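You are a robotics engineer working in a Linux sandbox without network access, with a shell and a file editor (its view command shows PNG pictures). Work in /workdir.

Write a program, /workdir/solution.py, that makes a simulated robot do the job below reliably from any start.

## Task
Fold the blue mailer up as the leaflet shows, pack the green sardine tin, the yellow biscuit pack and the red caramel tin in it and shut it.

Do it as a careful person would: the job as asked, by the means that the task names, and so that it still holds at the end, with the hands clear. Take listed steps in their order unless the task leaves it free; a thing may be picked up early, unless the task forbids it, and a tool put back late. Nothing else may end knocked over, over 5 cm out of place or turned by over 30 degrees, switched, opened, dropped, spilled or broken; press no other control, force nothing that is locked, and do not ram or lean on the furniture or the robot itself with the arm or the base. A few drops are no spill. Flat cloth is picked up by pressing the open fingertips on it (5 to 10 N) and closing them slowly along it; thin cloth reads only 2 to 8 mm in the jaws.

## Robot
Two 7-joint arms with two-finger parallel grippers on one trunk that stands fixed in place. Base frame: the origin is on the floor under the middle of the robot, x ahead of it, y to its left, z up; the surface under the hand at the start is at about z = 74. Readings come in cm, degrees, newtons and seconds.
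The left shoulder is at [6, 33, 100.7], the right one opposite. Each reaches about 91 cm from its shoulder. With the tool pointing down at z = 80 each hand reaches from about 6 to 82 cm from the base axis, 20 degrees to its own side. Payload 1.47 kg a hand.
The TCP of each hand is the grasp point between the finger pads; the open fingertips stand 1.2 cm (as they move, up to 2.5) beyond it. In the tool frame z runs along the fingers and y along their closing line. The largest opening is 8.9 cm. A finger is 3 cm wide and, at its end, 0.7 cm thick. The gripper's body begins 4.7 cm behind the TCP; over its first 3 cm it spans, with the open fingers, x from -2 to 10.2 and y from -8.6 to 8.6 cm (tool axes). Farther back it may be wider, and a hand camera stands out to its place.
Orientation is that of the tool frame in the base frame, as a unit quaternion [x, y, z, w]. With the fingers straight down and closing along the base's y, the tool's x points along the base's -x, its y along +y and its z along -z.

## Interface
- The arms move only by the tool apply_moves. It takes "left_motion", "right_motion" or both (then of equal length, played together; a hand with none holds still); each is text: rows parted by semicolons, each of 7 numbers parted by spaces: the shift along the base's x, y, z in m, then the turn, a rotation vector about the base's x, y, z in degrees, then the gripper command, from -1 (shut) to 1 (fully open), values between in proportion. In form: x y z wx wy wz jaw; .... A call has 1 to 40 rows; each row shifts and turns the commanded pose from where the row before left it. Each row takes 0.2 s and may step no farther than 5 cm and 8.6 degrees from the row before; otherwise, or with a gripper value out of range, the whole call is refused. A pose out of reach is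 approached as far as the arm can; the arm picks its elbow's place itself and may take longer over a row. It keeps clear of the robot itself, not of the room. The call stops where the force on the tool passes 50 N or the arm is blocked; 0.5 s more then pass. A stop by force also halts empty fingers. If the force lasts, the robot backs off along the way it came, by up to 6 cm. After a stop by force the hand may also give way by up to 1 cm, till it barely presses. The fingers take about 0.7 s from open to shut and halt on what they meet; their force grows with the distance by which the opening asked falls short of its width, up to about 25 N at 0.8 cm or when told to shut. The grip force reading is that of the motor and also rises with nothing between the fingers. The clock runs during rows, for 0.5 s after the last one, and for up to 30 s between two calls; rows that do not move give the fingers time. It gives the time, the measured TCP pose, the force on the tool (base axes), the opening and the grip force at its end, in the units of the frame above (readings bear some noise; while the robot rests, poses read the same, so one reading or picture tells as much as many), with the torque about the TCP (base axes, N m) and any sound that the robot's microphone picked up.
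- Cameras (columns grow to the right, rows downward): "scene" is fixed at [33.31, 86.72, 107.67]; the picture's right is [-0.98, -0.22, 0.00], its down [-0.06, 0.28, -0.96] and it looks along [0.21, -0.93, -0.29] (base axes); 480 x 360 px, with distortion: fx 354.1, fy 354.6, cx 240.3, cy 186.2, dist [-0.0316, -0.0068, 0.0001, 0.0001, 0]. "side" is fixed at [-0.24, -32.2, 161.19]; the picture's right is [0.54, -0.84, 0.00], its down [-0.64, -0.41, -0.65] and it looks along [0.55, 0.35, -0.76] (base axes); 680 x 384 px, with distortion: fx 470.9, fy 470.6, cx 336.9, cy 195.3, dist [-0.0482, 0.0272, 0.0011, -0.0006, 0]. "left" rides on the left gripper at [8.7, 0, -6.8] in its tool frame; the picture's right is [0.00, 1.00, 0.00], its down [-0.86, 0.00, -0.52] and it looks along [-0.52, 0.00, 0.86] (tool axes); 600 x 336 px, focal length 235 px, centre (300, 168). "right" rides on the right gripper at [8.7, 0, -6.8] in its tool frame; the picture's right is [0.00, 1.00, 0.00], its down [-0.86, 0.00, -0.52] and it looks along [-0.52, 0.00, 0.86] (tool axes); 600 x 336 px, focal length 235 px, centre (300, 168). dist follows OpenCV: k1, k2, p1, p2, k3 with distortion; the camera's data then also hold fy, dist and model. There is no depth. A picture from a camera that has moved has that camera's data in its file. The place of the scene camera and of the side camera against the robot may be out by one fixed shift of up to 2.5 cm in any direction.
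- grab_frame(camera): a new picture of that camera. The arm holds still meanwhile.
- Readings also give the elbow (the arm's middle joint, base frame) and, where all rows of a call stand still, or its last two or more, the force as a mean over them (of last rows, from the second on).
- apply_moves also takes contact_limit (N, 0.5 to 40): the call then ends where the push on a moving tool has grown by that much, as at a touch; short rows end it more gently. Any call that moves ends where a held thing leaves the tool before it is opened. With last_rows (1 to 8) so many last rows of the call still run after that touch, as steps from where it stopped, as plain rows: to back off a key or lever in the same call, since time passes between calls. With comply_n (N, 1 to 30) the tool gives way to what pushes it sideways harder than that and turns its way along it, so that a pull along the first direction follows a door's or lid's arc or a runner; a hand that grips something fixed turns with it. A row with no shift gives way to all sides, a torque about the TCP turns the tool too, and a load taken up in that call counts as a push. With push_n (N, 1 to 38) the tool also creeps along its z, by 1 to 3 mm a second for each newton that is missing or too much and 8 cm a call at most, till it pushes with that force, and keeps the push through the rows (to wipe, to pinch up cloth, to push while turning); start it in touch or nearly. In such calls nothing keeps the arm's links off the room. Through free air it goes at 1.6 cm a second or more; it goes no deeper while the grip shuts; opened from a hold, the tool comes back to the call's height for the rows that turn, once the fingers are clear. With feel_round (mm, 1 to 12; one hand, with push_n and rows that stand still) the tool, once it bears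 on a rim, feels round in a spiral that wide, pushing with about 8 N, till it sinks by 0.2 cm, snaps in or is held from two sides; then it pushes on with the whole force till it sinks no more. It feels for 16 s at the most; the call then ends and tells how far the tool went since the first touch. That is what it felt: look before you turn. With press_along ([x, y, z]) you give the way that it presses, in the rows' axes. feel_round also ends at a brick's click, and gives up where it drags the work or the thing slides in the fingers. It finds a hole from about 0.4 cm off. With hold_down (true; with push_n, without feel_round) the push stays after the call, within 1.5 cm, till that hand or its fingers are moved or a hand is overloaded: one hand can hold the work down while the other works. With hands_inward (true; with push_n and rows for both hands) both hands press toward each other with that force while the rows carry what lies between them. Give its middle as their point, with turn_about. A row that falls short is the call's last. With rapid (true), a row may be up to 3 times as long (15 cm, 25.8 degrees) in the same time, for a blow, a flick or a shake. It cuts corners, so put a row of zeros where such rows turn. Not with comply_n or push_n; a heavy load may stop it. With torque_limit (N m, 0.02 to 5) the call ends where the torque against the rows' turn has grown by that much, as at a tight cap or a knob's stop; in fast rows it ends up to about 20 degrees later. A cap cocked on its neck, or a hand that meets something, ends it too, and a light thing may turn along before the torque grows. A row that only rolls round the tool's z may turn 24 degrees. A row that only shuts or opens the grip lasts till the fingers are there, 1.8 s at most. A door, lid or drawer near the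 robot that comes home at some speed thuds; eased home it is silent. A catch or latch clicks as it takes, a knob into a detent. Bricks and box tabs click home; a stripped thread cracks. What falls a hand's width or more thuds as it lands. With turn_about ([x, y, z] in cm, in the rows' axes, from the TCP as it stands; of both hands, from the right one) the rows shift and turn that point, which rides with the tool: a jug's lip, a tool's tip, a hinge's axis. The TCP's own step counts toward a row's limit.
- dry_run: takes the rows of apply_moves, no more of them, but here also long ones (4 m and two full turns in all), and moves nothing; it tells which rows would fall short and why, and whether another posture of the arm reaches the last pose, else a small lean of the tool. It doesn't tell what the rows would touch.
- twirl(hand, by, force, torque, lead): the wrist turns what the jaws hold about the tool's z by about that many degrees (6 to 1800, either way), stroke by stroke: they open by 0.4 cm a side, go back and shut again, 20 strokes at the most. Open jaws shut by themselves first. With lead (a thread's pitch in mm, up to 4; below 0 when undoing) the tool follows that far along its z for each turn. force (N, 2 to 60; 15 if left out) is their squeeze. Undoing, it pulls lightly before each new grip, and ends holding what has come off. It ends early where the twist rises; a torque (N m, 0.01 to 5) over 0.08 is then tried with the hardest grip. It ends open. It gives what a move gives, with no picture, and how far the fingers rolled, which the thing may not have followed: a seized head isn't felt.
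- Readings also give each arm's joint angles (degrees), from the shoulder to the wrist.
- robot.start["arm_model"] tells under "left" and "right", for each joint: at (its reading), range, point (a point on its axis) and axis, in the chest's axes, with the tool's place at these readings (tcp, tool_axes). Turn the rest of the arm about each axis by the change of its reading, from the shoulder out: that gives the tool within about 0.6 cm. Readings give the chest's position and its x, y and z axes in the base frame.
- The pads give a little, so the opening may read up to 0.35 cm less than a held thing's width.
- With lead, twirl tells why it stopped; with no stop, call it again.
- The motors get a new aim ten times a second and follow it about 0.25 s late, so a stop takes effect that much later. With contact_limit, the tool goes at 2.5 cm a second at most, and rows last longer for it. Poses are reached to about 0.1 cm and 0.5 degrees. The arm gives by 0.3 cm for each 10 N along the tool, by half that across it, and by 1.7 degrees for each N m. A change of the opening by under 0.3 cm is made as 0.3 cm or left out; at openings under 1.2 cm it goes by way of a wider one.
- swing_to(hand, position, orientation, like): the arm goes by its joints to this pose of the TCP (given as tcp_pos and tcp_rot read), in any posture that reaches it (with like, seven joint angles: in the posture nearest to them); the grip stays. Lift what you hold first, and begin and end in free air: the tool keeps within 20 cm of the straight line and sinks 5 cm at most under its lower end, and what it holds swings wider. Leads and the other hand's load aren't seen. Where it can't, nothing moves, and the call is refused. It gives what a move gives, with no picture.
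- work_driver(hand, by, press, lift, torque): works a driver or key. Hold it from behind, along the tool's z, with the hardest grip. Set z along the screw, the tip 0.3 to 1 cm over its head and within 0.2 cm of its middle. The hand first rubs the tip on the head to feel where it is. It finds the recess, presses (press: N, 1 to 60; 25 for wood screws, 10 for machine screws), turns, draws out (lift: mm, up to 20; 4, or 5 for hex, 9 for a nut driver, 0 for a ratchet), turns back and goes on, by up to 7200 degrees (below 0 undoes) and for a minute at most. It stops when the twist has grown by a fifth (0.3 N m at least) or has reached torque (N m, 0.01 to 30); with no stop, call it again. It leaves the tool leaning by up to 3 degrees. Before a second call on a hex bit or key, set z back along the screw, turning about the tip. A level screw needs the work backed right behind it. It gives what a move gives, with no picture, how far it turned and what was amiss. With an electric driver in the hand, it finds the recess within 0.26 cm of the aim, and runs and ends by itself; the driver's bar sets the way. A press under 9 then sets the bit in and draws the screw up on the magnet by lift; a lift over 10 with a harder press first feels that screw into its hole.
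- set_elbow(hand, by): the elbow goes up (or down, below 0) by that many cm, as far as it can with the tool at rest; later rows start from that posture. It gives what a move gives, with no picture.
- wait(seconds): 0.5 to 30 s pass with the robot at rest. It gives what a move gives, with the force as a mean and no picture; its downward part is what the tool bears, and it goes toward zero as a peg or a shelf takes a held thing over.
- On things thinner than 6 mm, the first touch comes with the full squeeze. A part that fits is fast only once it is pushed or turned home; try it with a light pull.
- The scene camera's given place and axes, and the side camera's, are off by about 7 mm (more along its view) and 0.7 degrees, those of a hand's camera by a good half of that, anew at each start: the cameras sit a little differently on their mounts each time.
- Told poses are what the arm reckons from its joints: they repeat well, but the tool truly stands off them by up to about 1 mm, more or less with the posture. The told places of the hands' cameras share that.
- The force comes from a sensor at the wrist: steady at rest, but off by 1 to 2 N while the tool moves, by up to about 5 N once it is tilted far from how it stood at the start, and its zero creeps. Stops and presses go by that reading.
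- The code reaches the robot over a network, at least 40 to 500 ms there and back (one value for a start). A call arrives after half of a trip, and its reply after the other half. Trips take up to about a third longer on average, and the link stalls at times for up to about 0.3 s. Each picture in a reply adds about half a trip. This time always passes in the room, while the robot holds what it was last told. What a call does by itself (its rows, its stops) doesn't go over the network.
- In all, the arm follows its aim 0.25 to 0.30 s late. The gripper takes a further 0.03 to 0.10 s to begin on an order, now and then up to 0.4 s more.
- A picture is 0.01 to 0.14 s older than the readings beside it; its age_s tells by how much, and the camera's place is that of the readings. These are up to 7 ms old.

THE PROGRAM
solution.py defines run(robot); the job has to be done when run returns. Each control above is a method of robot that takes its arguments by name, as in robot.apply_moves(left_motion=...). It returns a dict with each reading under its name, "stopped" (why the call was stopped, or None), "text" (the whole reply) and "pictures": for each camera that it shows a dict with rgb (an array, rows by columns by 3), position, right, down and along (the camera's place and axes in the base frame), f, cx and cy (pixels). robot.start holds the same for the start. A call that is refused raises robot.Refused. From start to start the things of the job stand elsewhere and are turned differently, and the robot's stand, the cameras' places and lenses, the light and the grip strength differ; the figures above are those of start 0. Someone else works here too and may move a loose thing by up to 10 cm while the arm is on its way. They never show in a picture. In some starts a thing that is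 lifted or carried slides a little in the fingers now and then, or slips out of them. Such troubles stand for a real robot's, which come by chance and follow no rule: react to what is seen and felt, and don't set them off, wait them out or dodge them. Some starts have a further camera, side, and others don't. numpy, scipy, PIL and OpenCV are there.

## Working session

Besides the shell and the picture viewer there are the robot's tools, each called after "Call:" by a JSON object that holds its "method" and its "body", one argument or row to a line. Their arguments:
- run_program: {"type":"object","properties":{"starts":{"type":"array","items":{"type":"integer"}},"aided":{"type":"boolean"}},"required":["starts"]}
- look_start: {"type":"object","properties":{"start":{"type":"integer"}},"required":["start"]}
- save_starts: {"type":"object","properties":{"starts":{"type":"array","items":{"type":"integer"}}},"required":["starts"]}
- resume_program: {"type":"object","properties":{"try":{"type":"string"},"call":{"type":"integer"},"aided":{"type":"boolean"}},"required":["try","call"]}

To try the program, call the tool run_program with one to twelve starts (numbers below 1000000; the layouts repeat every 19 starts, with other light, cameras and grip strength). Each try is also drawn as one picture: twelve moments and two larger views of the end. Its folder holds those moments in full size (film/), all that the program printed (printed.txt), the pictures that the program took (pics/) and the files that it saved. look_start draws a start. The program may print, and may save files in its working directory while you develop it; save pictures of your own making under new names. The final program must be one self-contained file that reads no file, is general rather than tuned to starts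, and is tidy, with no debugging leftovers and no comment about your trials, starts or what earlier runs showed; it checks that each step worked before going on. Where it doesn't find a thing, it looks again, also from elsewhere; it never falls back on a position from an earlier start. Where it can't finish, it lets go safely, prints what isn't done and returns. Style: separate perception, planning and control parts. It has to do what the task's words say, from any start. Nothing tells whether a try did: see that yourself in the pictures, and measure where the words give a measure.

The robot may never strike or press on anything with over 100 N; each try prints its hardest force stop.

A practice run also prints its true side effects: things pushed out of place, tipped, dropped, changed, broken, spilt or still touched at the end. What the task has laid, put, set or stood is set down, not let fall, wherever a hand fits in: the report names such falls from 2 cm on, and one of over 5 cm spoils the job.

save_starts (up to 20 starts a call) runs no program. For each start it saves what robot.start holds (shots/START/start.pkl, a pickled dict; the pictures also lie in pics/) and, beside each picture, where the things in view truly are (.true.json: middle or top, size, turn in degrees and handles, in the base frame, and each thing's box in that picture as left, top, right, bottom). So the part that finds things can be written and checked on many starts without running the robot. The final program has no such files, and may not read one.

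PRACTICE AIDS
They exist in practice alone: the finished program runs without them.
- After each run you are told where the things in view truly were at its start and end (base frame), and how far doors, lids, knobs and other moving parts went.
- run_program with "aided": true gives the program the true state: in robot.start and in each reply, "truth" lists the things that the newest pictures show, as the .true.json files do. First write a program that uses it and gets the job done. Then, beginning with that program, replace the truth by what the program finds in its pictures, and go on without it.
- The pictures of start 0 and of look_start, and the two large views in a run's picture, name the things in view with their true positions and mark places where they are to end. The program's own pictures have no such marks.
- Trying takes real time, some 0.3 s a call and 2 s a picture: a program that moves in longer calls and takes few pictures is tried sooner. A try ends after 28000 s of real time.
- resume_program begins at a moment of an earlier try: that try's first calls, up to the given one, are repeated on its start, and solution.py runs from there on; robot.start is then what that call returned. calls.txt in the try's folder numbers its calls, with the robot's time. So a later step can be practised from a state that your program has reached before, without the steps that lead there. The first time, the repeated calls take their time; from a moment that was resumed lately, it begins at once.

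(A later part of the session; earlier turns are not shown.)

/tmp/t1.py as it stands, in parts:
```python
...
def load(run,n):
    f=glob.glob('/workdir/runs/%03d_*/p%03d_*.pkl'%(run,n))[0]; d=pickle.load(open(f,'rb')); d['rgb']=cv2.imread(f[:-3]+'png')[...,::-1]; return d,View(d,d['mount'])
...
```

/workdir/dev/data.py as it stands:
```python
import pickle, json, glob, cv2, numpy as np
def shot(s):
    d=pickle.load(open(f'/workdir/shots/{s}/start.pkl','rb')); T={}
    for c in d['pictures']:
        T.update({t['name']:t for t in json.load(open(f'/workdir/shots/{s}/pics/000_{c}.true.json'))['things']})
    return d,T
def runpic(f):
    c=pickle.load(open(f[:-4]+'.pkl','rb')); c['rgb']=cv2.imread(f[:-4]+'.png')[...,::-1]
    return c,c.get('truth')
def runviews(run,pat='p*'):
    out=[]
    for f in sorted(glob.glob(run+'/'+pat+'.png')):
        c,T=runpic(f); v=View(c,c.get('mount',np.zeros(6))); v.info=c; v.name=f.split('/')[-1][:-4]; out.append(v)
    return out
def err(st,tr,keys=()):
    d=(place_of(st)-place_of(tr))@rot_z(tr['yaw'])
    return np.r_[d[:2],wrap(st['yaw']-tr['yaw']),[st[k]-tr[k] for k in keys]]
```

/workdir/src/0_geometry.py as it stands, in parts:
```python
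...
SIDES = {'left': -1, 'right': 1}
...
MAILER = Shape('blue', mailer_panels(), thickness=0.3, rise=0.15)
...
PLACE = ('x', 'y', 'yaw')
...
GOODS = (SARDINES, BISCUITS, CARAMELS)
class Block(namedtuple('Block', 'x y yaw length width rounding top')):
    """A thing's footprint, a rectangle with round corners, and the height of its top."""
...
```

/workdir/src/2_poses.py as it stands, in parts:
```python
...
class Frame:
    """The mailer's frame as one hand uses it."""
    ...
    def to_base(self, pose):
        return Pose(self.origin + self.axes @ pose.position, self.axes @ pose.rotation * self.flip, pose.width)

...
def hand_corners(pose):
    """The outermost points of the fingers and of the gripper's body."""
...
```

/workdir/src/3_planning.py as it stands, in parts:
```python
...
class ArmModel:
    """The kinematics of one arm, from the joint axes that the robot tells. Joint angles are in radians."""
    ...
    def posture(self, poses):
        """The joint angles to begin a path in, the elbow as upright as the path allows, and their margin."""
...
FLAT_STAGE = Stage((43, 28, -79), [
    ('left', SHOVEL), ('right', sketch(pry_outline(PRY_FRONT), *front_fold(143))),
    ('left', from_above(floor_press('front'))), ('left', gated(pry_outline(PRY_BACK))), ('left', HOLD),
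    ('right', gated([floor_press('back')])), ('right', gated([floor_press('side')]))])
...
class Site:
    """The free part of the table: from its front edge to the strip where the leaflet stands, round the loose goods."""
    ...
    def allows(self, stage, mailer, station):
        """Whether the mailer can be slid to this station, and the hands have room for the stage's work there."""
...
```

```bash
cd /workdir; sed -n 300,600p src/5_job.py; cat dev/harness.py; cat B S V
```

```text
        left.bear(15)
        right.let_go()
        self.look(right, {'back': 87, 'front': 86})
        self.lock_side(right)
        right.leave()
        left.leave()

    def lock_left_side(self):
        self.hold(self.right, LOCK_STAGE, wall_hold())
        self.lock_side(self.left)
        self.left.leave()

    # ---- Packing ----

    def place_for_packing(self):
        self.hold(self.right, PACK_STAGE)
        self.left.park()
        self.right.let_go()
        self.look(self.right)

    def approach(self, good):
        """Brings the open jaws just over a loose good. Gives the camera's azimuth, or None if the good has moved."""
        hand, goods = self.right, self.site.goods
        camera = grasp_camera(good, self.site, self.rig.mailer)
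        hover = grasp(good, goods[good], camera, 11, 3)
        hand.swing(hover, grasp(good, goods[good], camera, 0, 3), *map(hand.frame.to_base, way_in(0, 0)))
        hand.follow([hover])
        for low in (False, True, True, True):
            expected = goods.pop(good)
            state = find_good(good, self.rig.view('right'), self.levels(), expected)
            if state is None:
                break
            goods[good], moved = state, np.linalg.norm((place_of(state) - place_of(expected))[:2])
            turned = 0 if good.rounding == good.width / 2 else wrap(state['yaw'] - camera, 180)
            if moved > 3 or abs(turned) > 20:
                break
            camera += turned
            hand.follow([grasp(good, state, camera, 3.3, 2)])
            if low and moved < 0.6 and abs(turned) < 4:
                return camera
        return None

    def pick(self, good):
        """Takes a loose good up and brings it beside the box. Tells whether the jaws hold it."""
        hand, camera = self.right, self.approach(good)
        if camera is None or not hand.touch(4.8):
            return False
        state = self.site.goods.pop(good)
        touched = tips_of(hand.base_pose)[2] - state['z']
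        if touched > BOARD_HEIGHT + 0.3:
            return False
        height = np.clip(GRIP_HEIGHT, touched + 0.15, touched + GRIP_HEIGHT)
        hand.follow([grasp(good, state, camera, height, slack) for slack in (2, 0.6, -0.5)], hold=3)
        self.carried = good
        hand.rise(5, step=1.5)
        if hand.holds(good):
            hand.move(way_in(good.width - 0.5, 0)[0], step=2.5)
        return hand.holds(good)

    def held_offset(self, good, view):
        """How far behind the fingertips the view shows the middle of the held good."""
        hand = self.right
        x, y, z = tips_of(hand.base_pose)
        expected = dict(x=x, y=y, z=z - GRIP_HEIGHT, yaw=azimuth_of(hand.base_pose.rotation[:, 0]))
        state = find_good(good, view, (z - GRIP_HEIGHT, z - GRIP_HEIGHT - 0.6), expected) or expected
        return np.clip((place_of(state) - place_of(expected)) @ hand.frame.axes[:, 1], -3, 3)

    def set_down(self, good):
        """Carries the held good into the box and lets go of it there, unless it slips out on the way."""
        hand, width = self.right, good.width - 0.5
        x, y = landing(good, self.packed.values())
        self.accept([self.rig.view('right')], {})
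        hand.move(*way_in(width, x), step=2.5)
        for _ in range(2):
            hand.rise(10.5)
            view = self.rig.view('right')
            self.accept([view], {})
            if not hand.holds(good):
                return
            middle = y - self.held_offset(good, view)
            hand.move(over_box(x, middle, 10.5, width))
            if not hand.move(over_box(x, middle, 3.8, width), step=2, contact_limit=4):
                hand.touch(3.4)
            if tips_of(hand.pose)[2] < FLOOR_HEIGHT + GRIP_HEIGHT + 0.9:
                break
        hand.shift(0.1 * UP, good.width + 0.6, hold=3)

    def note_if_packed(self, good, state):
        inside = relative(state, self.rig.mailer)
        if TRAY.distance(place_of(inside)) < 0:
            self.packed[good] = footprint(good, inside)
            self.site.goods.pop(good, None)

    def look_inside(self, *awaited):
        """Finds the packed goods and the awaited ones in the box, from over its middle. The fingers end shut."""
        hand = self.right
        hand.rise(5)
        hand.move(over_box(0, 1, tips_of(hand.aim)[2]), over_box(0, 1, 6), step=2)
        view = self.rig.view('right')
        self.accept([view], {})
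        for good in (*self.packed, *awaited):
            state = find_good(good, view, [self.rig.mailer['z'] + FLOOR_HEIGHT])
            if state:
                self.note_if_packed(good, state)

    def push_aside(self, good):
        """Pushes a packed good towards its wall to make room for the next."""
        hand, side = self.right, np.sign(ASIDE[good])
        for _ in range(3):
            if side * (ASIDE[good] - self.packed[good].x) < 0.4:
                break
            above, beside, end = side_push(self.packed[good], ASIDE[good])
            hand.move(above)
            if not hand.move(beside, step=0.5, contact_limit=2.5):
                hand.move(end, step=0.4, contact_limit=4)
                hand.shift(-0.5 * side * X)
            self.look_inside()

    def draw_in(self):
        """Draws the goods by their tops out of the way of the wings and the tuck flap."""
        hand = self.right
        for _ in range(8):
            block = max(self.packed.values(), key=lambda block: np.linalg.norm(overhang(block)))
            shift = overhang(block)
            if np.linalg.norm(shift) < 0.1:
                break
            hand.move(top_spot(block))
            hand.touch(2.5)
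            end = hand.frame.to_base(shifted(hand.aim, shift + 0.4 * unit(shift)))
            hand.push_along([hand.base_aim] * 2 + [end], 4, step=0.4)
            self.look_inside()

    def pack(self, good):
        hand, loose = self.right, self.site.goods
        for _ in attempts(f'pack the {good.name}', 8):
            hand.rise()
            if good not in loose and good not in self.packed:
                loose.update(self.search_goods([good]))
                self.note_if_packed(good, loose[good])
            if good in self.packed:
                break
            if not self.site.allows(PACK_STAGE, self.rig.mailer, self.rig.mailer):
                self.place_for_packing()
            if self.pick(good):
                self.set_down(good)
                self.look_inside(good)
                if good in self.packed and good in ASIDE:
                    self.push_aside(good)
                if len(self.packed) == len(GOODS):
                    self.draw_in()
                hand.leave()
            else:
                hand.grip(good.width + 2)
            self.carried = None

    def pack_sardine_tin(self):
        self.pack(SARDINES)

    def pack_biscuit_pack(self):
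        self.pack(BISCUITS)

    def pack_caramel_tin(self):
        self.pack(CARAMELS)

    # ---- The lid ----

    def fold_wing(self, hand, firmness):
        self.hold(self.other(hand), LID_STAGE)
        entry, arc, out = wing_fold(182 + 3 * firmness)
        hand.enter(entry, arc)
        hand.move(*arc, step=1.2)
        self.rig.wait(2 + 6 * firmness)
        hand.move(*out, step=1.5)
        hand.move(at_gate(hand.aim))
        self.rig.mailer[f'{hand.side} wing'] = 93

    def fold_tuck_flap(self, hand, firmness):
        self.hold(self.other(hand), LID_STAGE)
        entry, arc, out = tuck_fold(116 + 5 * firmness)
        hand.enter(entry, arc)
        hand.move(arc[0], hold=1)
        hand.move(*arc[1:])
        hand.move(*out)
        hand.move(at_gate(hand.aim))
        self.rig.mailer['tuck'] = 59

    def fold_lid_flaps(self):
        """The wings have to rest square to the lid or a little beyond, or they catch on the side walls."""
        left, right = self.left, self.right
        folds = (('tuck', 45, self.fold_tuck_flap, right), ('right wing', 88, self.fold_wing, right),
                 ('left wing', 88, self.fold_wing, left))
        for attempt in range(3):
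            for flap, least, fold, hand in folds:
                if self.angle(flap) < least:
                    fold(hand, attempt)
            for hand in (left, right):
                if hand.wall_grip:
                    hand.let_go()
            flaps = {flap: self.angle(flap) for flap, *_ in folds}
            right.enter([lid_lookout()])
            seen = self.accept([self.rig.view('right')], flaps)
            right.leave()
            if not seen:
                self.look(right, flaps)
            if all(self.angle(flap) >= least for flap, least, *_ in folds):
                break

    def swing_lid(self, hand):
        """Swings the lid down with the tuck flap steered in. Tells whether it came right down."""
        entry, swing, home = lid_shut(min(60, self.angle('lid')))
        hand.enter(entry, swing + home)
        if not hand.move(*swing, step=1, contact_limit=14):
            hand.move(*home[:2], step=1)
            hand.move(*home[2:], step=0.5, contact_limit=14)
        came_down = tips_of(hand.pose)[2] < LID_CREASE[2] + 0.7
        hand.rise(24, step=2)
        hand.leave()
        return came_down

    def shut_lid(self):
        """The right hand pins the box by a side wall meanwhile, since bending the tuck flap would push it away."""
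        left, right = self.left, self.right
        for _ in attempts('shut the lid', 4):
            right.enter([shifted(wall_press(), (4, 0, 5)), wall_press()])
            right.pin(15)
            self.look(left, {'lid': self.angle('lid')})
            pressed_home = right.is_at(wall_press(), 1) and self.swing_lid(left)
            right.move(shifted(wall_press(), (4, 0, 5)))
            right.leave()
            self.rig.mailer['tuck'] = 90 if pressed_home else 62
            self.look(right, {'lid': 90 if pressed_home else 40})
            if pressed_home and self.angle('lid') > 82:
                break
        left.park()
        right.park()

    # ---- The whole ----

    def steps(self):
        return [self.survey, self.fold_front_wall, self.fold_back_wall, self.prepare_right_side, self.prepare_left_side,
                self.lock_right_side, self.lock_left_side, self.place_for_packing, self.pack_sardine_tin,
                self.pack_biscuit_pack, self.pack_caramel_tin, self.fold_lid_flaps, self.shut_lid]

    def clear_hands(self):
        """Sets down what is carried, lets go of the mailer and takes both hands away from it."""
        if 'x' not in self.rig.mailer:
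            return
        with suppress(Trouble):
            if self.carried and self.right.holds(self.carried):
                self.right.touch(12)
        self.carried = None
        for hand in (self.left, self.right):
            hand.wall_grip = None
            with suppress(Trouble):
                hand.grip(np.clip(hand.pose.width + 1, 4, OPEN))
                hand.rise(24, step=1.5)
                hand.park()

    def take_stock(self):
        """Finds the mailer anew after a setback."""
        if self.site:
            self.search_mailer([self.rig.view(camera) for camera in ('scene', 'left', 'right')])
            for hand in (self.left, self.right):
                creases = ['front', 'back', f'{hand.side} outer wall', f'{hand.side} inner wall']
                self.look(hand, {crease: self.angle(crease) for crease in creases})


def run(robot):
    job = Job(robot)
    to_do = job.steps()
    for setbacks in range(4):
        try:
            if setbacks:
                job.take_stock()
            while to_do:
                to_do[0]()
                del to_do[0]
            print('The mailer is folded, packed and shut.')
            return
        except Trouble as trouble:
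            print(f'Setback: {trouble}.')
            job.clear_hands()
    print('Not done:', ', '.join(step.__name__.replace('_', ' ') for step in to_do))

# ---- development harness ----
import pickle, time, traceback, sys
LOG = open('log.txt', 'w')
D = dict(n=0, seen={}, T={}, t0=time.time(), last={})
def log(*a): print(*a, file=LOG); LOG.flush()
def fm(v, n=1): return '(' + ','.join(('%.*f' % (n, x)).replace('0.', '.') if abs(x) < 1 else '%.*f' % (n, x) for x in v) + ')'
def note(r):
    D['seen'] = {t['name']: t for t in r.get('truth', [])}; D['T'].update(D['seen'])
def changes():
    st = true_state(D['seen']); out = []
    for k, v in SHORT.items():
        if k in st and abs(st[k] - D['last'].get(k, 0)) > 1.6: out.append('%s=%.0f' % (v, st[k])); D['last'][k] = st[k]
    m = D['seen'].get('blue mailer')
    if m:
        b = vec(*m['centre'], m['yaw'] / 4, m['tilt'] / 4)
        if abs(b - D.get('box', 0)).max() > .26: D['box'] = b; out.append('box%s y%.0f t%.0f' % (fm(m['centre']), m['yaw'], m['tilt']))
    for g in GOODS:
        t = D['seen'].get(g.name)
        if t and 'rig' in D and 'x' in D['rig'].mailer:
            b = vec(*t['centre'], t['tilt'] / 8)
            if abs(b - D.get(g.name, b * 0)).max() > .3:
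                if g.name in D:
                    f = Frame(D['rig'].mailer, 'right'); out.append('%s%s y%.0f t%.0f' % (g.name.split()[1][:3], fm((b[:3] - f.origin) @ f.axes), (t['yaw'] - D['rig'].mailer['yaw']) % 180, t['tilt']))
                D[g.name] = b
    return ' '.join(out)
def caller():
    f = sys._getframe(2)
    while f and not isinstance(f.f_locals.get('self'), Job): f = f.f_back
    return '%s:%d' % (f.f_code.co_name, f.f_lineno) if f else ''
_call = Rig.call
def call(self, control, **a):
    D['rig'] = self
    r = _call(self, control, **a)
    D['n'] += 1; note(r)
    side = a.get('hand') or next((s for s in SIDES if s + '_motion' in a), None)
    t = ''
    for s, h in self.hands.items() if 'x' in self.mailer else ():
        if s == side:
            t = ' %s:%s f%s' % (s[0], fm(tips_of(h.pose)), fm(h.force, 0)) + (' q%s' % np.round(h.reading('joint angles')).astype(int).tolist() if control == 'swing_to' else ' w%.2f' % h.pose.width if h.pose.width < 8.8 else '') + t
        elif np.linalg.norm(h.force) > 3.5: t += ' %s:f%s' % (s[0], fm(h.force, 0))
    extra = [l.replace('the force on the tool changed by as much as was asked', 'TOUCH').split('; the commanded')[0].replace('out of reach, approached as far as the arm can', 'REACH') for l in r['text'].split('\n') if l and not any(l.startswith(k) for k in ('clock', 'left_', 'right_', 'chest', 'left joints', 'right joints', 'truth', 'stops so far'))]
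    log('#%d %s%s | %s %s' % (D['n'], caller(), t.replace(', ', ','), changes(), '!! ' + ' / '.join(extra) if extra else ''))
    return r
Rig.call = call
def view(self, camera):
    r = self.robot.grab_frame(camera=camera); D['n'] += 1; note(r)
    c = r['pictures'][camera]; mount = self.hands[camera].mount if camera in self.hands else np.zeros(6)
    cv2.imwrite('p%03d_%s.png' % (D['n'], camera), c['rgb'][..., ::-1])
    pickle.dump(dict({k: v for k, v in c.items() if k != 'rgb'}, truth=dict(D['T']), fresh=list(D['seen']), mount=mount, mailer=dict(self.mailer), by=caller(), hands={s: tuple(h.base_pose) for s, h in self.hands.items()}), open('p%03d_%s.pkl' % (D['n'], camera), 'wb'))
    ch = changes()
    if ch: log('#%d pic | %s' % (D['n'], ch))
    return View(c, mount)
Rig.view = view
_track = track_mailer
def track_mailer(views, state, doubts):
    t0 = time.process_time(); fit = _track(views, state, doubts); tr = true_state(D['seen']); t = ''
    pickle.dump((state, doubts, len(views), fit.state), open('t%03d.pkl' % D['n'], 'wb'))
    if 'x' in tr:
        d = (place_of(fit.state) - place_of(tr)) @ rot_z(tr['yaw'])
        t = 'err%s %.1f ' % (fm(d[:2], 2), wrap(fit.state['yaw'] - tr['yaw'])) + ' '.join('%s %.0f/%.0f' % (SHORT[k], fit.state[k], tr[k]) for k in SHORT if k in tr and (k in doubts or abs(fit.state[k] - tr[k]) > 5))
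    log('   fit#%d %s share %.2f n%d %s (%.1fs)' % (D['n'], caller(), fit.share, fit.support, t, time.process_time() - t0))
    return fit
_find = find_good
def find_good(good, view, height, expected=None):
    st = _find(good, view, height, expected); t = D['seen'].get(good.name)
    if st or t: log('   good#%d %s %s' % (D['n'], good.name.split()[1][:3], 'MISS' if not st else 'untrue' if not t else 'err%s %.0f' % (fm((place_of(st) + UP - t['centre']) @ rot_z(D['rig'].mailer['yaw']), 2), 0 if good is CARAMELS else wrap(st['yaw'] - t['yaw'], 180))))
    return st
class Resumed:
    def __init__(s, robot, start): s.__dict__.update(robot=robot, start={**start, **robot.start})
    def __getattr__(s, k): return getattr(s.robot, k)
def checkpoint(job, name):
    rig = job.rig
    if __import__('os').path.exists('ck_%s.pkl' % name): name += '_again'
    data = {k: v for k, v in vars(job).items() if not isinstance(v, (Rig, Hand, Site)) and k not in ('packed', 'carried')}
    site = job.site and (job.site.near, job.site.far, tuple(job.site.board), {g.name: v for g, v in job.site.goods.items()})
    pickle.dump(dict(job=plain(data), packed={g.name: tuple(b) for g, b in job.packed.items()}, site=site, mailer=rig.mailer, hands={s: (h.mount, tuple(h.base_aim), h.wall_grip and tuple(h.wall_grip)) for s, h in rig.hands.items()}, start={k: rig.robot.start[k] for k in ('arm_model', 'chest position')}, n=D['n']), open('ck_%s.pkl' % name, 'wb'))
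    log('==== %s at #%d t=%.0f real=%.0f' % (name, D['n'], rig.readings['clock'], time.time() - D['t0']))
def plain(data): return {k: ('T', type(v).__name__, tuple(v)) if hasattr(v, '_fields') else v for k, v in data.items()}
_refine = refine
def refine(shape, state, views, spreads, calibrate=False):
    fit = _refine(shape, state, views, spreads, calibrate)
    if calibrate:
        tr = true_state(D['T']); log('   cal share %.2f n%d mount %s %s' % (fit.share, fit.support, fm(fit.mount, 2), fm(place_of(fit.state) - place_of(tr), 2) if 'x' in tr else ''))
    return fit
_station = Site.station
def station(self, stage, mailer):
    t0 = time.process_time(); s = _station(self, stage, mailer)
    if s is not mailer: log('   station', fm([mailer[k] for k in PLACE]), '->', s and fm([s[k] for k in PLACE]), '%.1fs' % (time.process_time() - t0))
    return s
Site.station = station
class Enough(Exception): pass
_run, _init, _steps, _clear = run, Job.__init__, Job.steps, Job.clear_hands
def init(job, robot):
    ck = pickle.load(open(RESUME[0] + '/ck_%s.pkl' % RESUME[1], 'rb')) if RESUME else None
    _init(job, Resumed(robot, ck['start']) if ck else robot); D['job'] = job
    if ck:
        job.rig.mailer = ck['mailer']; D['n'] = ck['n']
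        if ck['site']:
            job.site = S = Site.__new__(Site); S.models = {s: h.model for s, h in job.rig.hands.items()}; S.near, S.far = ck['site'][:2]; S.board = Block(*ck['site'][2]); job.packed = {g: Block(*ck['packed'][g.name]) for g in GOODS if g.name in ck.get('packed', ())}; S.goods = {g: ck['site'][3][g.name] for g in GOODS if g.name in ck['site'][3]}
        for s, h in job.rig.hands.items(): c = ck['hands'][s]; h.mount, h.base_aim, h.wall_grip = c[0], Pose(*c[1]), Pose(*c[2]) if len(c) > 2 and c[2] else None
def steps(job):
    def wrapped(step):
        def go():
            checkpoint(job, step.__name__)
            if step.__name__ == UNTIL: raise Enough()
            step()
        go.__name__ = step.__name__
        return go
    S = _steps(job); names = [s.__name__ for s in S]
    return [wrapped(s) for s in S[names.index(RESUME[1]) if RESUME else 0:]]
def clear_hands(job):
    log('TROUBLE', sys.exc_info()[1])
    for c in ('scene', 'left', 'right'): job.rig.view(c)
    _clear(job)
Job.__init__, Job.steps, Job.clear_hands = init, steps, clear_hands
def run(robot):
    note(robot.start)
    try: _run(robot); checkpoint(D['job'], 'end')
    except Enough: pass
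    except Exception: log(traceback.format_exc()[-1500:]); print(traceback.format_exc()[-500:])
#!/bin/bash
# B [until] [run step] : development build
cd /workdir
R=None; [ -n "$2" ] && R="('$(ls -d /workdir/runs/$2_*)', '$3')"
{ cat src/*.py dev/truth.py dev/harness.py; [ -f dev/extra.py ] && cat dev/extra.py; echo "UNTIL = '$1'"; echo "RESUME = $R"; } > solution.py
python3 -c "import ast;ast.parse(open('/workdir/solution.py').read())"
[ -n "$2" ] && { ls -d runs/$2_*; grep "==== $3" runs/$2_*/log.txt; }
true
#!/bin/bash
# S run : one-paragraph summary of each start of a run
for r in /workdir/runs/$1_*; do echo "$(basename $r): $(grep -E '^====' $r/log.txt | sed -E 's/==== ([a-z]+)_?([a-z]*)[a-z_]* at #([0-9]+) t=([0-9]+).*/\1\2:\3/' | sed 's/prepare/p/; s/fold/f/; s/lock/l/; s/place/pl/; s/pack/k/' | tr '\n' ' ') $(grep '==== end' $r/log.txt | grep -o 't=.*')"; grep -B1 -E "TROUBLE|Error" $r/log.txt | cut -c1-170 | grep -v '^--' | head -${2:-4}; done
#!/bin/bash
# V run from to [width]: log lines between two call numbers
f=$(ls -d /workdir/runs/$1* | tail -1)/log.txt
awk -v a=$2 -v b=$3 '{ if (match($0,/#[0-9]+/)) n=substr($0,RSTART+1,RLENGTH-1)+0; if (n>=a && n<=b) print }' $f | sed -E 's/  */ /g; s/stopped in row ([0-9]+) \((right|left) hand\): /r\1 /; s/the held thing left the tool/LEFT/; s/accept:[0-9]* share //; s/^(#[0-9]+) ([a-z_]{1,6})[a-z_]*:([0-9]+)/\1 \2/; s/ \| *$//; s/-0,/0,/g; s/-0\)/0)/g' | cut -c1-${4:-150}
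```

```bash
cd /workdir; ./V 067_start5 170 260 190
```

```text
#170 pry_up l:(26.0,-10.1,21.4) f(-1,0,0) q[-62,-11,22,125,7,68,128] r:f(0,1,11)
#171 pry_up l:(23.6,-.1,12.2) f(-1,0,0) w7.00 r:f(-1,1,9)
#172 pry_up l:(23.6,-.0,1.1) f(-1,0,0) w7.00 r:f(0,1,10)
#173 pry_up l:(23.6,-.1,.3) f(-1,0,0) w7.00 r:f(-1,1,9) | !! r5 TOUCH
#174 pry_up l:(22.6,.1,.5) f(5,1,0) w7.13 r:f(3,0,10)
#175 pry_up l:(22.5,.1,1.5) f(5,1,0) w7.13 r:f(3,0,11) | lt=4 li=4 
#176 pry_up l:(22.2,.1,2.4) f(7,1,0) w7.13 r:f(3,0,11) | lt=8 li=8 
#177 pry_up l:(22.0,.2,3.0) f(6,1,1) w7.13 r:f(3,0,10) | lt=11 li=11 
#178 pry_up l:(21.6,.1,3.9) f(7,1,1) w7.13 r:f(4,0,11) | lt=14 li=14 
#179 pry_up l:(21.0,.1,4.9) f(6,0,2) w7.13 r:f(4,-1,10) | li=22 
#180 pry_up l:(20.2,.2,5.8) f(7,0,4) w7.16 r:f(4,0,10) | lt=16 li=31 
#181 pry_up l:(19.1,.1,6.6) f(5,-2,4) w7.13 r:f(5,0,10) | li=41 
#182 pry_up l:(20.4,.1,7.8) f(0,0,-1) w7.00 r:f(3,0,10) | lt=1 li=15 
 fit#183 0.78 n62 err(-.01,.05) 0.0 F 82/90 li 17/15 (0.2s)
#184 raise_ l:(25.4,.2,1.8) f(-1,0,0) w5.02 r:f(2,0,9)
#185 raise_ l:(7.7,.2,12.1) f(1,0,2) w5.02 r:f(1,0,10) | lfe=88 lbe=84 lo=73 lt=15 li=37 rfe=79 ro=17 
#186 raise_ l:(18.0,.1,18.0) f(0,0,0) w5.02 r:f(0,0,9) | lfe=84 lt=4 li=18 
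#187 look l:(22.0,-8.0,24.9) f(-1,1,0) q[-30,-16,0,126,0,70,125] r:f(1,-1,9) | lbe=80 
 fit#188 0.68 n123 err(-.05,-.01) -0.2 F 81/89 ro 24/17 (0.3s)
==== lock_right_side at #188 t=451 real=875
#189 lock_r l:(26.0,-10.0,21.7) f(0,0,0) q[-34,-12,-2,128,0,65,44] r:f(2,-1,11)
#190 lock_r l:(10.9,2.2,9.0) f(0,0,0) w6.47 r:f(0,0,11) | lo=30 
#191 lock_r l:(10.9,2.3,7.8) f(0,1,-1) w6.47 r:f(1,0,11) | !! r7 TOUCH
#192 lock_r l:(10.9,.2,7.3) f(0,2,6) w6.57 r:f(0,0,10) | B=87 lo=28 lw=0 
#193 lock_r l:(10.9,.2,7.3) f(-1,-1,14) w6.67 r:f(2,0,11)
#194 lock_r r:(6.4,-6.8,3.8) f(0,1,0) w3.99 l:f(-2,-1,15) | lo=26 
#195 lock_r r:(6.3,-6.8,12.1) f(0,1,0) w3.99 l:f(-1,-1,14) | L=-7 
#196 lock_r r:(26.2,-10.1,21.2) f(0,0,0) w3.99 l:f(-2,-1,15) | lo=24 
#197 look r:(21.9,-8.0,24.8) f(1,1,0) q[49,5,9,104,-1,71,-127] l:f(-2,-2,16)
 fit#198 0.68 n121 err(-.20,.01) -0.1 F 77/90 B 84/88 L -2/-8 lt -2/4 (0.3s)
#199 lock_s r:(26.0,-10.0,22.0) f(0,1,0) q[30,-17,23,136,23,44,-132] l:f(-1,-2,15) | lo=21 
#200 lock_s r:(27.9,.0,4.5) f(0,1,0) w0.00 l:f(-1,-2,16)
#201 lock_s r:(11.7,-.0,11.7) f(0,1,1) l:f(-2,-1,15) | rfe=90 rbe=90 ro=88 rt=8 ri=34 
#202 lock_s r:(10.1,.1,4.6) f(-3,2,3) w2.08 l:f(-2,-1,14) | lo=19 ro=90 rt=17 ri=139 
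#204 lock_s r:(10.1,.0,4.6) f(-1,1,0) w1.95 l:f(-3,-2,16) | rt=21 ri=136 !! r3 TOUCH
#205 lock_s r:(10.2,-.0,4.2) f(-3,1,6) w2.57 l:f(-3,-2,16)
#206 lock_s r:(10.5,-.1,4.7) f(-3,1,-1) w1.32 l:f(-2,-2,15) | rt=44 ri=128 box(44.2,29.6,74.4) y-99 t2 
#207 lock_s r:(10.4,.1,2.8) f(-3,2,0) w1.65 l:f(-2,-1,15) | lbe=78 lo=18 !! r8 TOUCH
#208 lock_s r:(10.6,-.1,3.5) f(-3,2,-1) w2.15 l:f(1,-1,15) | box(44.2,29.6,74.7) y-100 t3 
#209 lock_s r:(10.7,-.2,4.6) f(1,1,-3) w1.25 l:f(2,-1,15) | rt=52 ri=124 box(44.1,29.3,75.2) y-100 t6 
#210 lock_s r:(10.5,-.0,2.2) f(0,1,1) w1.68 l:f(-4,0,14) | rt=46 ri=126 box(44.2,29.5,74.2) y-99 t0 !! r8 TOUCH
#211 lock_s r:(10.5,-.1,3.6) f(-1,0,0) w2.21 l:f(0,0,14) | rt=42 box(44.3,29.5,74.7) y-99 t3 
#212 lock_s r:(10.6,-.1,4.7) f(1,1,-2) w1.19 l:f(3,-1,14) | rt=52 ri=124 box(44.3,29.4,75.1) y-99 t5 
#213 lock_s r:(10.5,.1,1.9) f(3,1,6) w1.75 l:f(-5,0,15) | lo=16 rt=45 ri=126 box(44.3,29.5,74.1) y-99 t0 
#214 lock_s r:(10.7,.1,1.7) f(7,0,7) w1.09 l:f(-3,0,15) | rt=55 ri=123 
#215 lock_s r:(10.8,.1,1.5) f(4,1,11) w0.92 l:f(-3,0,15) | rt=59 ri=121 
#216 lock_s r:(10.8,.0,1.3) f(0,1,10) w0.92 l:f(-3,0,15)
#217 lock_s r:(10.8,.1,1.2) f(1,1,12) w0.92 l:f(-3,0,15)
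#218 lock_s r:(10.8,.1,1.2) f(5,-1,18) w0.92 l:f(-3,0,15) | rt=61 
#219 lock_s r:(10.8,.1,1.2) f(2,-1,21) w0.92 l:f(-3,0,15)
#220 lock_s r:(10.8,.1,1.2) f(0,0,23) w0.92 l:f(-3,0,15) | ri=119 
#221 lock_s r:(10.8,.1,1.1) f(3,-2,27) w0.92 l:f(-3,0,15)
#222 lock_s r:(10.8,.1,.9) f(2,-1,29) w0.96 l:f(-3,0,15)
#223 lock_s r:(10.8,.1,.9) f(2,-1,31) w0.96 l:f(-3,0,15) | rt=63 ri=117 
#224 lock_s r:(10.8,.1,.9) f(1,0,35) w0.96 l:f(-3,0,14)
#225 lock_s r:(10.8,.1,.9) f(1,-1,37) w0.96 l:f(-3,0,14) | rt=66 ri=114 
#226 lock_s r:(10.8,.1,.7) f(2,-1,40) w0.96 l:f(-3,0,14) | rt=80 ri=100 
#227 lock_s r:(10.6,-.2,3.5) f(0,1,0) w1.45 l:f(-1,0,15) | rt=88 ri=92 box(44.4,29.7,74.4) y-99 t1 !! heard: click, click
#228 lock_s r:(10.6,-.2,4.6) f(-2,2,-3) w1.06 l:f(1,-1,15)
TROUBLE could not lock the right wall
#232 clear_ l:(10.9,.1,7.0) f(1,0,9) w7.92 | lo=19 
#233 clear_ l:(10.7,-.2,9.6) f(-1,-1,-1) w7.72 | box(44.5,29.8,74.9) y-100 t1 !! r3 LEFT
#234 clear_ l:(10.7,.2,23.9) f(-1,0,0) w7.72 | F=91 L=-1 
#235 clear_ l:(30.7,-11.3,25.6) f(-1,0,0) q[-41,-9,-1,119,0,70,48]
#236 clear_ r:(10.6,-.1,4.8) f(0,0,0) w4.03 | box(44.5,29.7,74.1) y-99 t0 
#237 clear_ r:(10.6,-.1,23.9) f(0,0,0) w4.03
#238 clear_ r:(42.4,.5,24.8) f(0,1,0) q[31,-18,2,128,1,70,123] | lo=23 
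#242 look l:(22.0,-8.0,25.5) f(0,0,0) q[-33,-15,3,125,0,70,119]
 fit#243 0.71 n132 err(-.03,-.05) -0.6 F 78/91 lfe 80/85 lo 23/23 lt -1/4 li 23/18 (0.4s)
#244 look r:(22.0,-8.0,24.8) f(0,0,0) q[51,5,7,104,-1,71,-128]
 fit#245 0.77 n123 err(-.08,.08) 0.3 lfe 80/85 lt -1/4 li 23/18 rfe 80/90 ro 98/90 rt -2/86 ri 16/93 (0.5s)
==== lock_right_side_again at #245 t=562 real=1120
#246 hold r:(26.0,-10.0,21.7) f(0,0,0) q[77,-3,-19,117,-1,65,157]
#247 hold r:(6.5,-8.0,14.1) f(0,1,0) w5.51
#248 hold r:(6.5,-8.0,14.1) f(0,1,0) w5.51
#249 hold r:(6.5,-8.1,5.0) f(0,1,0) w5.51
#250 hold r:(6.5,-6.7,5.0) f(0,1,0) w0.26
#251 hold r:(6.4,-6.6,5.0) f(3,-1,11) w0.26
#252 look l:(22.0,-8.0,25.6) f(0,0,0) q[-30,-16,0,126,0,70,126] r:f(1,0,9)
 fit#253 0.77 n122 err(-.02,-.02) -0.2 F 76/90 rfe 80/90 rbe 80/90 ro 98/90 rt -2/86 ri 16/93 (0.1s)
#254 lock_r l:(26.0,-10.0,22.4) f(0,0,0) q[-34,-12,-3,128,0,65,45] r:f(2,-1,10)
#255 lock_r l:(10.8,.4,8.5) f(0,-1,0) w6.53 r:f(3,-1,11)
#256 lock_r l:(10.9,.4,7.5) f(0,-1,1) w6.53 r:f(1,-1,11) | !! r6 TOUCH
#257 lock_r l:(11.0,.1,7.3) f(0,0,6) w6.60 r:f(2,-1,11)
#258 lock_r l:(11.0,.2,7.2) f(-2,-2,14) w6.67 r:f(1,0,8)
#259 lock_r r:(6.7,-6.6,4.2) f(0,1,0) w3.99 l:f(-2,-2,14)
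#260 lock_r r:(6.8,-6.7,12.5) f(0,1,0) w3.99 l:f(-2,-2,14)
```

```bash
cd /workdir; ./V 067_start6 20 130 190
```

```text
#20 look l:(22.0,-8.0,26.0) f(0,0,0) q[-38,-3,6,113,0,70,114]
 fit#21 0.88 n251 err(.03,-.06) -0.0 (0.1s)
 station (45.2,34.0,-109.4) -> (41.0,34.0,-79.0) 0.8s
#22 make_w r:(42.0,7.2,26.1) f(0,0,0) q[35,-14,3,124,1,70,127]
#23 bring_ l:(14.6,-.1,13.5) f(0,0,0) q[-20,5,2,125,0,50,-128]
#24 bring_ l:(14.6,-.0,1.5) f(0,-1,0)
#25 bring_ l:(14.6,-.0,.3) f(-1,0,0) | !! r7 TOUCH
#26 bring_ l:(11.6,-10.7,.2) f(2,5,13) | box(42.4,34.4,74.2) y-84 t0 
#27 bring_ l:(14.6,-.1,12.5) f(0,0,0)
#28 look l:(22.0,-8.1,26.0) f(0,0,0) q[-43,-33,0,140,0,73,133]
 fit#29 0.87 n241 err(-.00,-.09) -0.0 (0.1s)
#30 fold_f l:(.7,3.0,14.5) f(0,0,0) q[-21,-2,-1,136,38,63,-38]
#31 fold_f l:(.0,3.0,1.5) f(0,0,0) w0.00
#32 fold_f l:(.0,3.0,.6) f(0,0,1) w0.00 | !! r5 TOUCH
#33 fold_f l:(.0,3.0,.4) f(-3,0,30) w0.00
#34 fold_f l:(.0,3.0,.4) f(-2,6,29) w0.00
#35 look r:(22.0,-8.0,26.0) f(0,0,0) q[53,12,3,94,-1,73,-145] l:f(-2,6,29)
 fit#36 0.77 n217 err(.14,.01) -0.2 (0.1s)
#37 pry_up r:(26.1,-10.0,21.9) f(0,0,0) q[68,3,-13,113,-2,62,140] l:f(-2,6,29)
#38 pry_up r:(6.6,-10.3,12.4) f(0,0,-1) l:f(-2,6,26)
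#39 pry_up r:(6.5,-10.4,1.0) f(0,0,0) l:f(-2,6,29)
#40 pry_up r:(6.6,-10.5,.3) f(0,0,0) l:f(-2,6,30) | !! r5 TOUCH
#41 pry_up r:(6.4,-9.6,.2) f(6,-13,4) l:f(-2,6,28)
#42 pry_up r:(6.4,-9.6,.6) f(3,-12,-1) l:f(-2,6,28) | F=3 
#43 pry_up r:(6.4,-9.5,1.1) f(3,-10,-1) l:f(-2,6,28) | F=7 
#44 pry_up r:(6.4,-9.5,1.6) f(4,-12,-1) l:f(-2,6,28) | F=10 
#45 pry_up r:(6.4,-9.4,2.0) f(3,-11,-2) l:f(-2,6,28) | F=14 
#46 pry_up r:(6.4,-9.3,2.4) f(5,-13,-1) l:f(-2,6,28) | F=17 
#47 pry_up r:(6.4,-9.0,3.1) f(5,-12,0) l:f(-2,6,28) | F=23 
#48 pry_up r:(6.4,-8.8,3.7) f(4,-11,1) l:f(-2,6,28) | F=28 
#49 pry_up r:(6.4,-8.4,4.3) f(5,-12,3) l:f(-2,6,28) | F=33 
#50 pry_up r:(6.5,-9.5,5.3) f(0,0,0) l:f(-2,6,29) | F=10 
 fit#51 0.86 n49 err(.12,.03) -0.2 F 9/10 (0.2s)
#52 fold_f r:(6.4,-12.9,1.2) f(0,0,0) w5.00 l:f(-2,5,29)
#53 fold_f r:(6.3,-.7,3.5) f(2,-5,5) w5.13 l:f(-2,6,29) | F=136 lfe=-2 rfe=-2 
#54 fold_f l:f(-1,6,29) r:f(1,-4,4) | lfe=-5 rfe=-5 
#55 fold_f r:(6.5,-5.9,14.1) f(0,0,-1) w5.00 l:f(-1,5,30) | F=81 lfe=-1 rfe=-1 
#56 fold_f r:(6.5,-5.9,14.1) f(0,0,-1) w5.00 l:f(-2,6,29)
#57 fold_f r:(25.9,-10.0,22.0) f(0,0,0) w5.00 l:f(0,4,30)
#58 look r:(22.0,-8.0,25.0) f(0,0,0) q[54,12,2,94,0,73,-145] l:f(0,6,27)
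 fit#59 0.64 n168 err(.20,-.00) 0.0 F 72/81 (0.1s)
#60 fold_f r:(26.0,-10.0,22.0) f(1,0,-1) q[77,-4,-16,124,-23,51,158] l:f(0,5,27) | box(42.1,34.3,74.1) y-84 t0 
#61 fold_f r:(6.8,-12.9,14.0) f(0,0,-1) w5.00 l:f(0,5,27)
#62 fold_f r:(6.8,-12.9,13.7) f(1,0,-1) w5.00 l:f(0,5,27) | !! right hand REACH: row 1 (row 1: the arm would meet the other arm; short by 2.8 cm and 0.0 degrees)
TROUBLE the right arm cannot reach
#66 clear_ l:(.0,2.6,.1) f(1,-2,4) w3.97 | !! r1 the force on the tool passed its limit at 50 N (the readings are from after the stop)
#67 clear_ r:(6.8,-13.0,13.9) f(1,0,-1) w5.99 l:f(1,-2,4)
#68 clear_ r:(6.8,-12.9,24.0) f(0,0,-1) w5.99 l:f(1,-2,4)
#69 clear_ r:(41.3,-8.7,25.1) f(0,0,-1) q[36,-14,1,124,0,70,128] l:f(1,-1,4)
#73 look l:(22.0,-8.0,24.8) f(0,-1,0) q[-42,-24,1,133,0,71,128]
 fit#74 0.83 n185 err(.02,-.11) 0.0 F 73/81 lo 0/0 li 0/0 (0.4s)
#75 look r:(22.0,-8.0,25.1) f(1,0,-1) q[53,12,3,94,-1,74,-145]
 fit#76 0.81 n192 err(.15,.05) -0.2 F 77/81 ro 1/0 ri -1/-0 (0.3s)
==== fold_front_wall_again at #76 t=201 real=266
#77 look l:(22.0,-8.1,24.8) f(0,-1,0) q[-42,-26,1,135,1,72,129]
 fit#78 0.79 n184 err(-.03,-.13) -0.1 (0.1s)
#79 fold_f l:(-.0,3.1,13.5) f(0,0,0) q[-21,-3,-1,136,38,64,-38]
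#80 fold_f l:(.0,3.0,1.5) f(1,0,0) w0.00
#81 fold_f l:(.0,3.0,.6) f(1,0,2) w0.00 | !! r6 TOUCH
#82 fold_f l:(.0,3.0,.4) f(-3,1,28) w0.00
#83 fold_f l:(.0,3.0,.4) f(-2,6,29) w0.00
#84 look r:(22.0,-8.0,25.1) f(0,0,-1) q[53,12,3,94,-1,74,-145] l:f(-2,6,29)
 fit#85 0.67 n154 err(.19,.04) -0.3 (0.1s)
#86 fold_f r:(26.0,-10.0,22.2) f(1,1,-1) q[79,-4,-17,123,-22,52,158] l:f(-2,7,27)
#87 fold_f r:(7.2,-12.8,14.2) f(1,1,-1) w5.00 l:f(-1,6,28) | !! right hand REACH: row 7 (row 7: the arm would meet the other arm; short by 0.7 cm and 0.0 degrees)
#88 fold_f r:(7.2,-12.9,14.2) f(1,1,-1) w5.00 l:f(-1,6,27) | !! right hand REACH: row 1 (row 1: the arm would meet the other arm; short by 2.3 cm and 0.0 degrees)
TROUBLE the right arm cannot reach
#92 clear_ l:(.0,2.5,-.1) f(-3,3,18) w4.05 | box(41.6,34.7,74.1) y-84 t0 
#93 clear_ l:(.1,1.8,23.6) f(0,0,0) w4.00
#94 clear_ l:(28.0,-1.1,24.9) f(0,-1,0) q[-37,-9,-5,119,-1,70,48]
#95 clear_ r:(7.2,-12.9,14.3) f(1,1,-1) w5.99
#96 clear_ r:(7.2,-12.9,23.9) f(1,0,-1) w5.99
#97 clear_ r:(41.4,-8.3,25.1) f(0,0,0) q[37,-13,1,123,0,70,128]
#101 look l:(22.0,-8.0,24.9) f(0,-1,1) q[-42,-26,0,134,0,71,128]
 fit#102 0.76 n185 err(-.09,-.11) -0.1 F 72/81 lo 0/0 li -0/0 (0.6s)
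#103 look r:(22.0,-7.9,25.1) f(0,0,-1) q[54,13,3,94,-1,74,-144]
 fit#104 0.83 n195 err(.16,.07) -0.2 F 77/81 ro 0/0 ri 0/0 (0.5s)
==== fold_front_wall_again at #104 t=255 real=331
#105 look l:(22.1,-8.0,24.8) f(0,-1,0) q[-42,-27,0,135,0,72,129]
 fit#106 0.78 n182 err(-.07,-.09) -0.1 (0.1s)
#107 fold_f l:(.1,2.9,13.5) f(1,0,0) q[-20,-3,-3,136,37,64,-39]
#108 fold_f l:(.0,3.0,1.6) f(1,0,0) w0.00
#109 fold_f l:(-.0,3.0,.6) f(1,0,2) w0.00 | !! r5 TOUCH
#110 fold_f l:(.0,3.0,.4) f(-3,0,28) w0.00
#111 fold_f l:(.0,3.0,.4) f(0,4,27) w0.00
#112 look r:(22.0,-8.0,25.2) f(1,0,0) q[54,13,3,94,-1,74,-143] l:f(0,4,28)
 fit#113 0.68 n159 err(.17,.04) -0.2 F 75/81 (0.1s)
#114 fold_f r:(26.0,-10.0,22.2) f(0,1,-1) q[80,-4,-17,123,-23,52,160] l:f(0,4,29)
#115 fold_f r:(8.1,-12.7,14.5) f(1,1,0) w5.00 l:f(0,4,27) | !! right hand REACH: row 7 (row 7: the arm would meet the other arm; short by 1.8 cm and 0.0 degrees)
TROUBLE the right arm cannot reach
#119 clear_ l:(-.0,2.6,.1) f(1,-2,3) w4.16 | box(41.2,35.0,74.1) y-84 t0 !! r1 the force on the tool passed its limit at 50 N (the readings are from after the stop)
#120 clear_ r:(8.2,-12.8,14.7) f(0,1,-1) w5.99 l:f(1,-2,4)
#121 clear_ r:(8.2,-12.9,24.1) f(0,1,-1) w5.99 l:f(1,-2,4)
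#122 clear_ r:(41.5,-7.7,25.1) f(0,1,-1) q[38,-13,1,123,0,70,128] l:f(1,-2,4)
#126 look l:(22.0,-8.1,24.9) f(0,-1,0) q[-43,-25,1,133,0,71,127]
 fit#127 0.79 n188 err(-.02,-.11) -0.1 F 72/81 lo 0/0 li 0/0 (0.4s)
#128 look r:(22.0,-7.9,25.1) f(0,1,-1) q[55,13,2,94,-1,74,-143]
 fit#129 0.80 n185 err(.16,.03) -0.3 F 76/81 ro 1/0 ri -0/-0 (0.4s)
==== fold_front_wall_again at #129 t=303 real=395
#130 look l:(22.1,-8.0,24.8) f(0,-1,0) q[-44,-27,1,135,0,72,128]
```

```bash
cd /workdir; ./V 067_start1 20 62 150 | grep -E "fit|station|box"; echo; ./V 067_start4 20 62 150 | grep -E "fit|station|box"; cat dev/env.py; cat /tmp/t4.py | head -30; grep -h -B1 "click" runs/067_*/log.txt | cut -c1-150
```

```text
 fit#21 0.88 n246 err(-.14,.11) 0.2 (0.1s)
 station (34.2,29.3,-94.7) -> (39.0,34.0,-79.0) 2.0s
#26 bring_ l:(19.0,.6,.2) f(-5,-1,12) | box(37.4,32.8,74.2) y-86 t0 
 fit#30 0.90 n250 err(-.13,.11) 0.3 (0.1s)
 station (37.5,32.9,-85.5) -> (39.0,34.0,-79.0) 2.2s
#35 bring_ l:(15.3,.2,.2) f(-5,-1,13) | box(37.9,33.1,74.2) y-84 t0 
 fit#38 0.90 n252 err(-.17,.11) 0.3 (0.0s)
 station (38.0,33.3,-84.1) -> (39.0,34.0,-79.0) 1.6s
 fit#46 0.89 n251 err(-.16,.10) 0.2 (0.1s)
 station (38.1,33.4,-83.8) -> (39.0,34.0,-79.0) 2.5s
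 fit#54 0.89 n251 err(-.15,.12) 0.2 (0.0s)
 station (38.1,33.4,-83.7) -> (39.0,34.0,-79.0) 2.1s

 fit#21 0.88 n246 err(-.06,.04) -0.0 (0.0s)
 station (45.2,1.9,-125.2) -> (43.0,28.0,-79.0) 0.2s
#26 bring_ l:(34.7,-16.3,.2) f(-5,4,14) | box(45.9,23.9,74.2) y-121 t0 
#27 bring_ l:(30.8,-26.9,.2) f(3,5,14) | box(44.6,26.2,74.2) y-96 t0 
 fit#31 0.89 n248 err(-.00,.04) -0.1 (0.3s)
 station (44.6,26.2,-95.9) -> (43.0,28.0,-79.0) 0.2s
#36 bring_ l:(15.8,-5.2,.2) f(0,5,14) | box(43.9,28.0,74.1) y-82 t0 
 fit#40 0.86 n243 err(.00,.03) 0.1 (0.1s)
 station (43.8,28.0,-82.3) -> (43.0,28.0,-79.0) 0.2s
#45 bring_ l:(14.7,-1.0,.2) f(-1,4,10) | box(43.6,28.0,74.1) y-81 t0 
 fit#48 0.87 n247 err(-.03,.06) -0.0 (0.0s)
 station (43.5,28.0,-80.6) -> (43.0,28.0,-79.0) 0.2s
 fit#56 0.87 n246 err(-.00,.04) 0.0 (0.1s)
 station (43.4,28.0,-80.2) -> (43.0,28.0,-79.0) 0.2s
#61 bring_ l:(14.6,-.2,.3) f(-1,3,8) | box(43.3,28.0,74.1) y-80 t0 
import sys, glob, time
sys.path.insert(0,'/workdir/dev')
for _f in sorted(glob.glob('/workdir/src/*.py'))+['/workdir/dev/truth.py','/workdir/dev/data.py']:
    exec(compile(open(_f).read(),_f,'exec'))
np.set_printoptions(precision=2,suppress=True,linewidth=200)
exec(open('/workdir/dev/env.py').read())
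d,T=shot(19); M={s:ArmModel(d,s) for s in SIDES}
for n in 'FLAT RIGHT LEFT LOCK PACK LID'.split():
    S=globals()[n+'_STAGE']; s=dict(zip(PLACE,S.station),z=74); o=[]
    for sd,path in S.paths:
        q,m=M[sd].posture([Frame(s,sd).to_base(p) for p in path]); o.append('%s %d(j1 %d j3 %d)'%(sd[0],m,*np.degrees(q[[0,2]])))
    print(n,o)
#226 lock_side:1607 r:(10.7,.0,.7) f(1,0,18) w1.01 l:f(-3,-1,14) | rt=76 ri=104 
#227 lock_side:1607 r:(10.8,.0,.7) f(2,-1,22) w1.01 l:f(-3,-1,14) | rt=80 ri=99 !! heard: click, click
--
#254 lock_side:1607 l:(10.6,.1,.7) f(-0,-1,18) w0.97 r:f(0,-0,10) | lt=77 li=104 
#255 lock_side:1607 l:(10.6,.1,.6) f(-2,-1,24) w0.97 r:f(-0,0,10) | lt=80 li=100 !! heard: click, click
--
#216 lock_side:1607 r:(10.7,.2,.8) f(2,-1,22) w0.92 l:f(-4,-1,15) | rt=70 ri=110 
#217 lock_side:1607 r:(10.7,.2,.7) f(1,0,25) w0.92 l:f(-4,-2,15) | rt=80 ri=100 !! heard: click, click
--
#244 lock_side:1607 l:(10.7,.1,.9) f(-1,-3,16) w0.92 r:f(-2,1,10) |  
#245 lock_side:1607 l:(10.7,.1,.7) f(-1,-3,20) w0.96 r:f(-2,1,10) | lt=80 li=100 !! heard: click, click
--
#226 lock_side:1607 r:(10.8,.1,.7) f(2,-1,40) w0.96 l:f(-3,0,14) | rt=80 ri=100 
#227 lock_side:1609 r:(10.6,-.2,3.5) f(0,1,0) w1.45 l:f(-1,-0,15) | rt=88 ri=92 box(44.4,29.7,74.4) y-99 t1 !! heard: click, click
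--
#226 lock_side:1607 r:(10.8,.0,.5) f(1,-1,21) w0.97 l:f(-2,-1,14) | rt=80 ri=100 
#227 lock_side:1607 r:(10.8,.1,.5) f(1,1,25) w0.92 l:f(-2,-1,15) |  !! heard: click, click
--
#253 lock_side:1607 l:(10.6,.1,.8) f(-1,-1,17) w0.92 r:f(1,0,10) | lt=71 li=109 
#254 lock_side:1607 l:(10.6,.1,.7) f(0,-2,20) w0.97 r:f(0,0,10) | lt=81 li=100 !! heard: click, click
--
#223 lock_side:1607 r:(10.7,.1,.7) f(1,0,22) w0.97 l:f(-4,-2,14) | rt=76 ri=105 
#224 lock_side:1607 r:(10.6,.2,.6) f(1,-1,25) w0.94 l:f(-4,-1,14) | rt=80 ri=100 !! heard: click, click
--
#252 lock_side:1607 l:(10.8,.1,.7) f(-0,-2,17) w0.94 r:f(-3,-0,10) | lt=75 li=105 
#253 lock_side:1607 l:(10.8,.1,.7) f(-0,-2,21) w0.94 r:f(-3,-0,10) | lt=80 li=100 !! heard: click, click
```

```bash
cd /workdir; cat > /tmp/t5.py <<'EOF'
exec(open('/workdir/dev/env.py').read())
import pickle
def load_site(run, step):
    ck = pickle.load(open(f'/workdir/runs/{run}/ck_{step}.pkl','rb'))
    S = Site.__new__(Site); S.models = {s: ArmModel(ck['start'], s) for s in SIDES}; S.near, S.far = ck['site'][:2]; S.board = Block(*ck['site'][2]); S.goods = {g: ck['site'][3][g.name] for g in GOODS if g.name in ck['site'][3]}
    return S, ck
if __name__ == '__main__':
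  for run, ms, st in (('067_start1', [(37.5,32.9,-85.5),(38.1,33.4,-83.7)], (39,34,-79)), ('067_start4', [(43.8,28,-82.3),(43.4,28,-80.2)], (43,28,-79))):
    S, ck = load_site(run, 'fold_front_wall')
    print(run, S.near, S.far, S.board)
    for m in ms+[st]:
        s = {**ck['mailer'], **dict(zip(PLACE, m))}
        rim = MAILER.rim(s)
        hands = np.concatenate([hand_corners(Frame(s, side).to_base(pose)) for side, path in FLAT_STAGE.paths for pose in path])
        print(m, S.allows(FLAT_STAGE, s, s), 'floor min', rim[MAILER.owners==0,0].min(), 'rim max', rim[:,0].max(), 'hands max', hands[:,0].max(), [round(S.models[side].posture([Frame(s, side).to_base(p) for p in path])[1]) for side, path in FLAT_STAGE.paths])
EOF
python3 /tmp/t5.py
```

```text
067_start1 22.25 75.25 Block(x=np.float64(46.50373700429998), y=np.float64(-11.08468214206516), yaw=np.float64(9.036658756864256), length=30, width=15, rounding=0, top=75.0)
(37.5, 32.9, -85.5) True floor min 30.042882751565376 rim max 71.9369308172635 hands max 71.09195407270114 [25, 3, 34, 39, 9, 40, 31]
(38.1, 33.4, -83.7) True floor min 30.33263960075535 rim max 72.65236187113435 hands max 71.46743341488842 [24, 6, 35, 39, 10, 37, 34]
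(39, 34, -79) True floor min 30.459452062119237 rim max 73.70684987387165 hands max 71.62659385330313 [26, 12, 35, 37, 11, 34, 41]
067_start4 22.0 77.7399119362448 Block(x=np.float64(42.814443614653555), y=np.float64(-37.368826650372505), yaw=np.float64(-139.613561330419), length=30, width=15, rounding=0, top=75.0)
(43.8, 28, -82.3) False floor min 35.796623527439415 rim max 78.41857159365254 hands max 76.97002756879449 [23, 12, 42, 38, 19, 39, 45]
(43.4, 28, -80.2) False floor min 35.051601759192856 rim max 78.07912470808469 hands max 76.23682789363333 [26, 14, 40, 36, 18, 39, 48]
(43, 28, -79) True floor min 34.45945206211924 rim max 77.70684987387165 hands max 75.62659385330313 [29, 15, 38, 35, 17, 39, 50]
```

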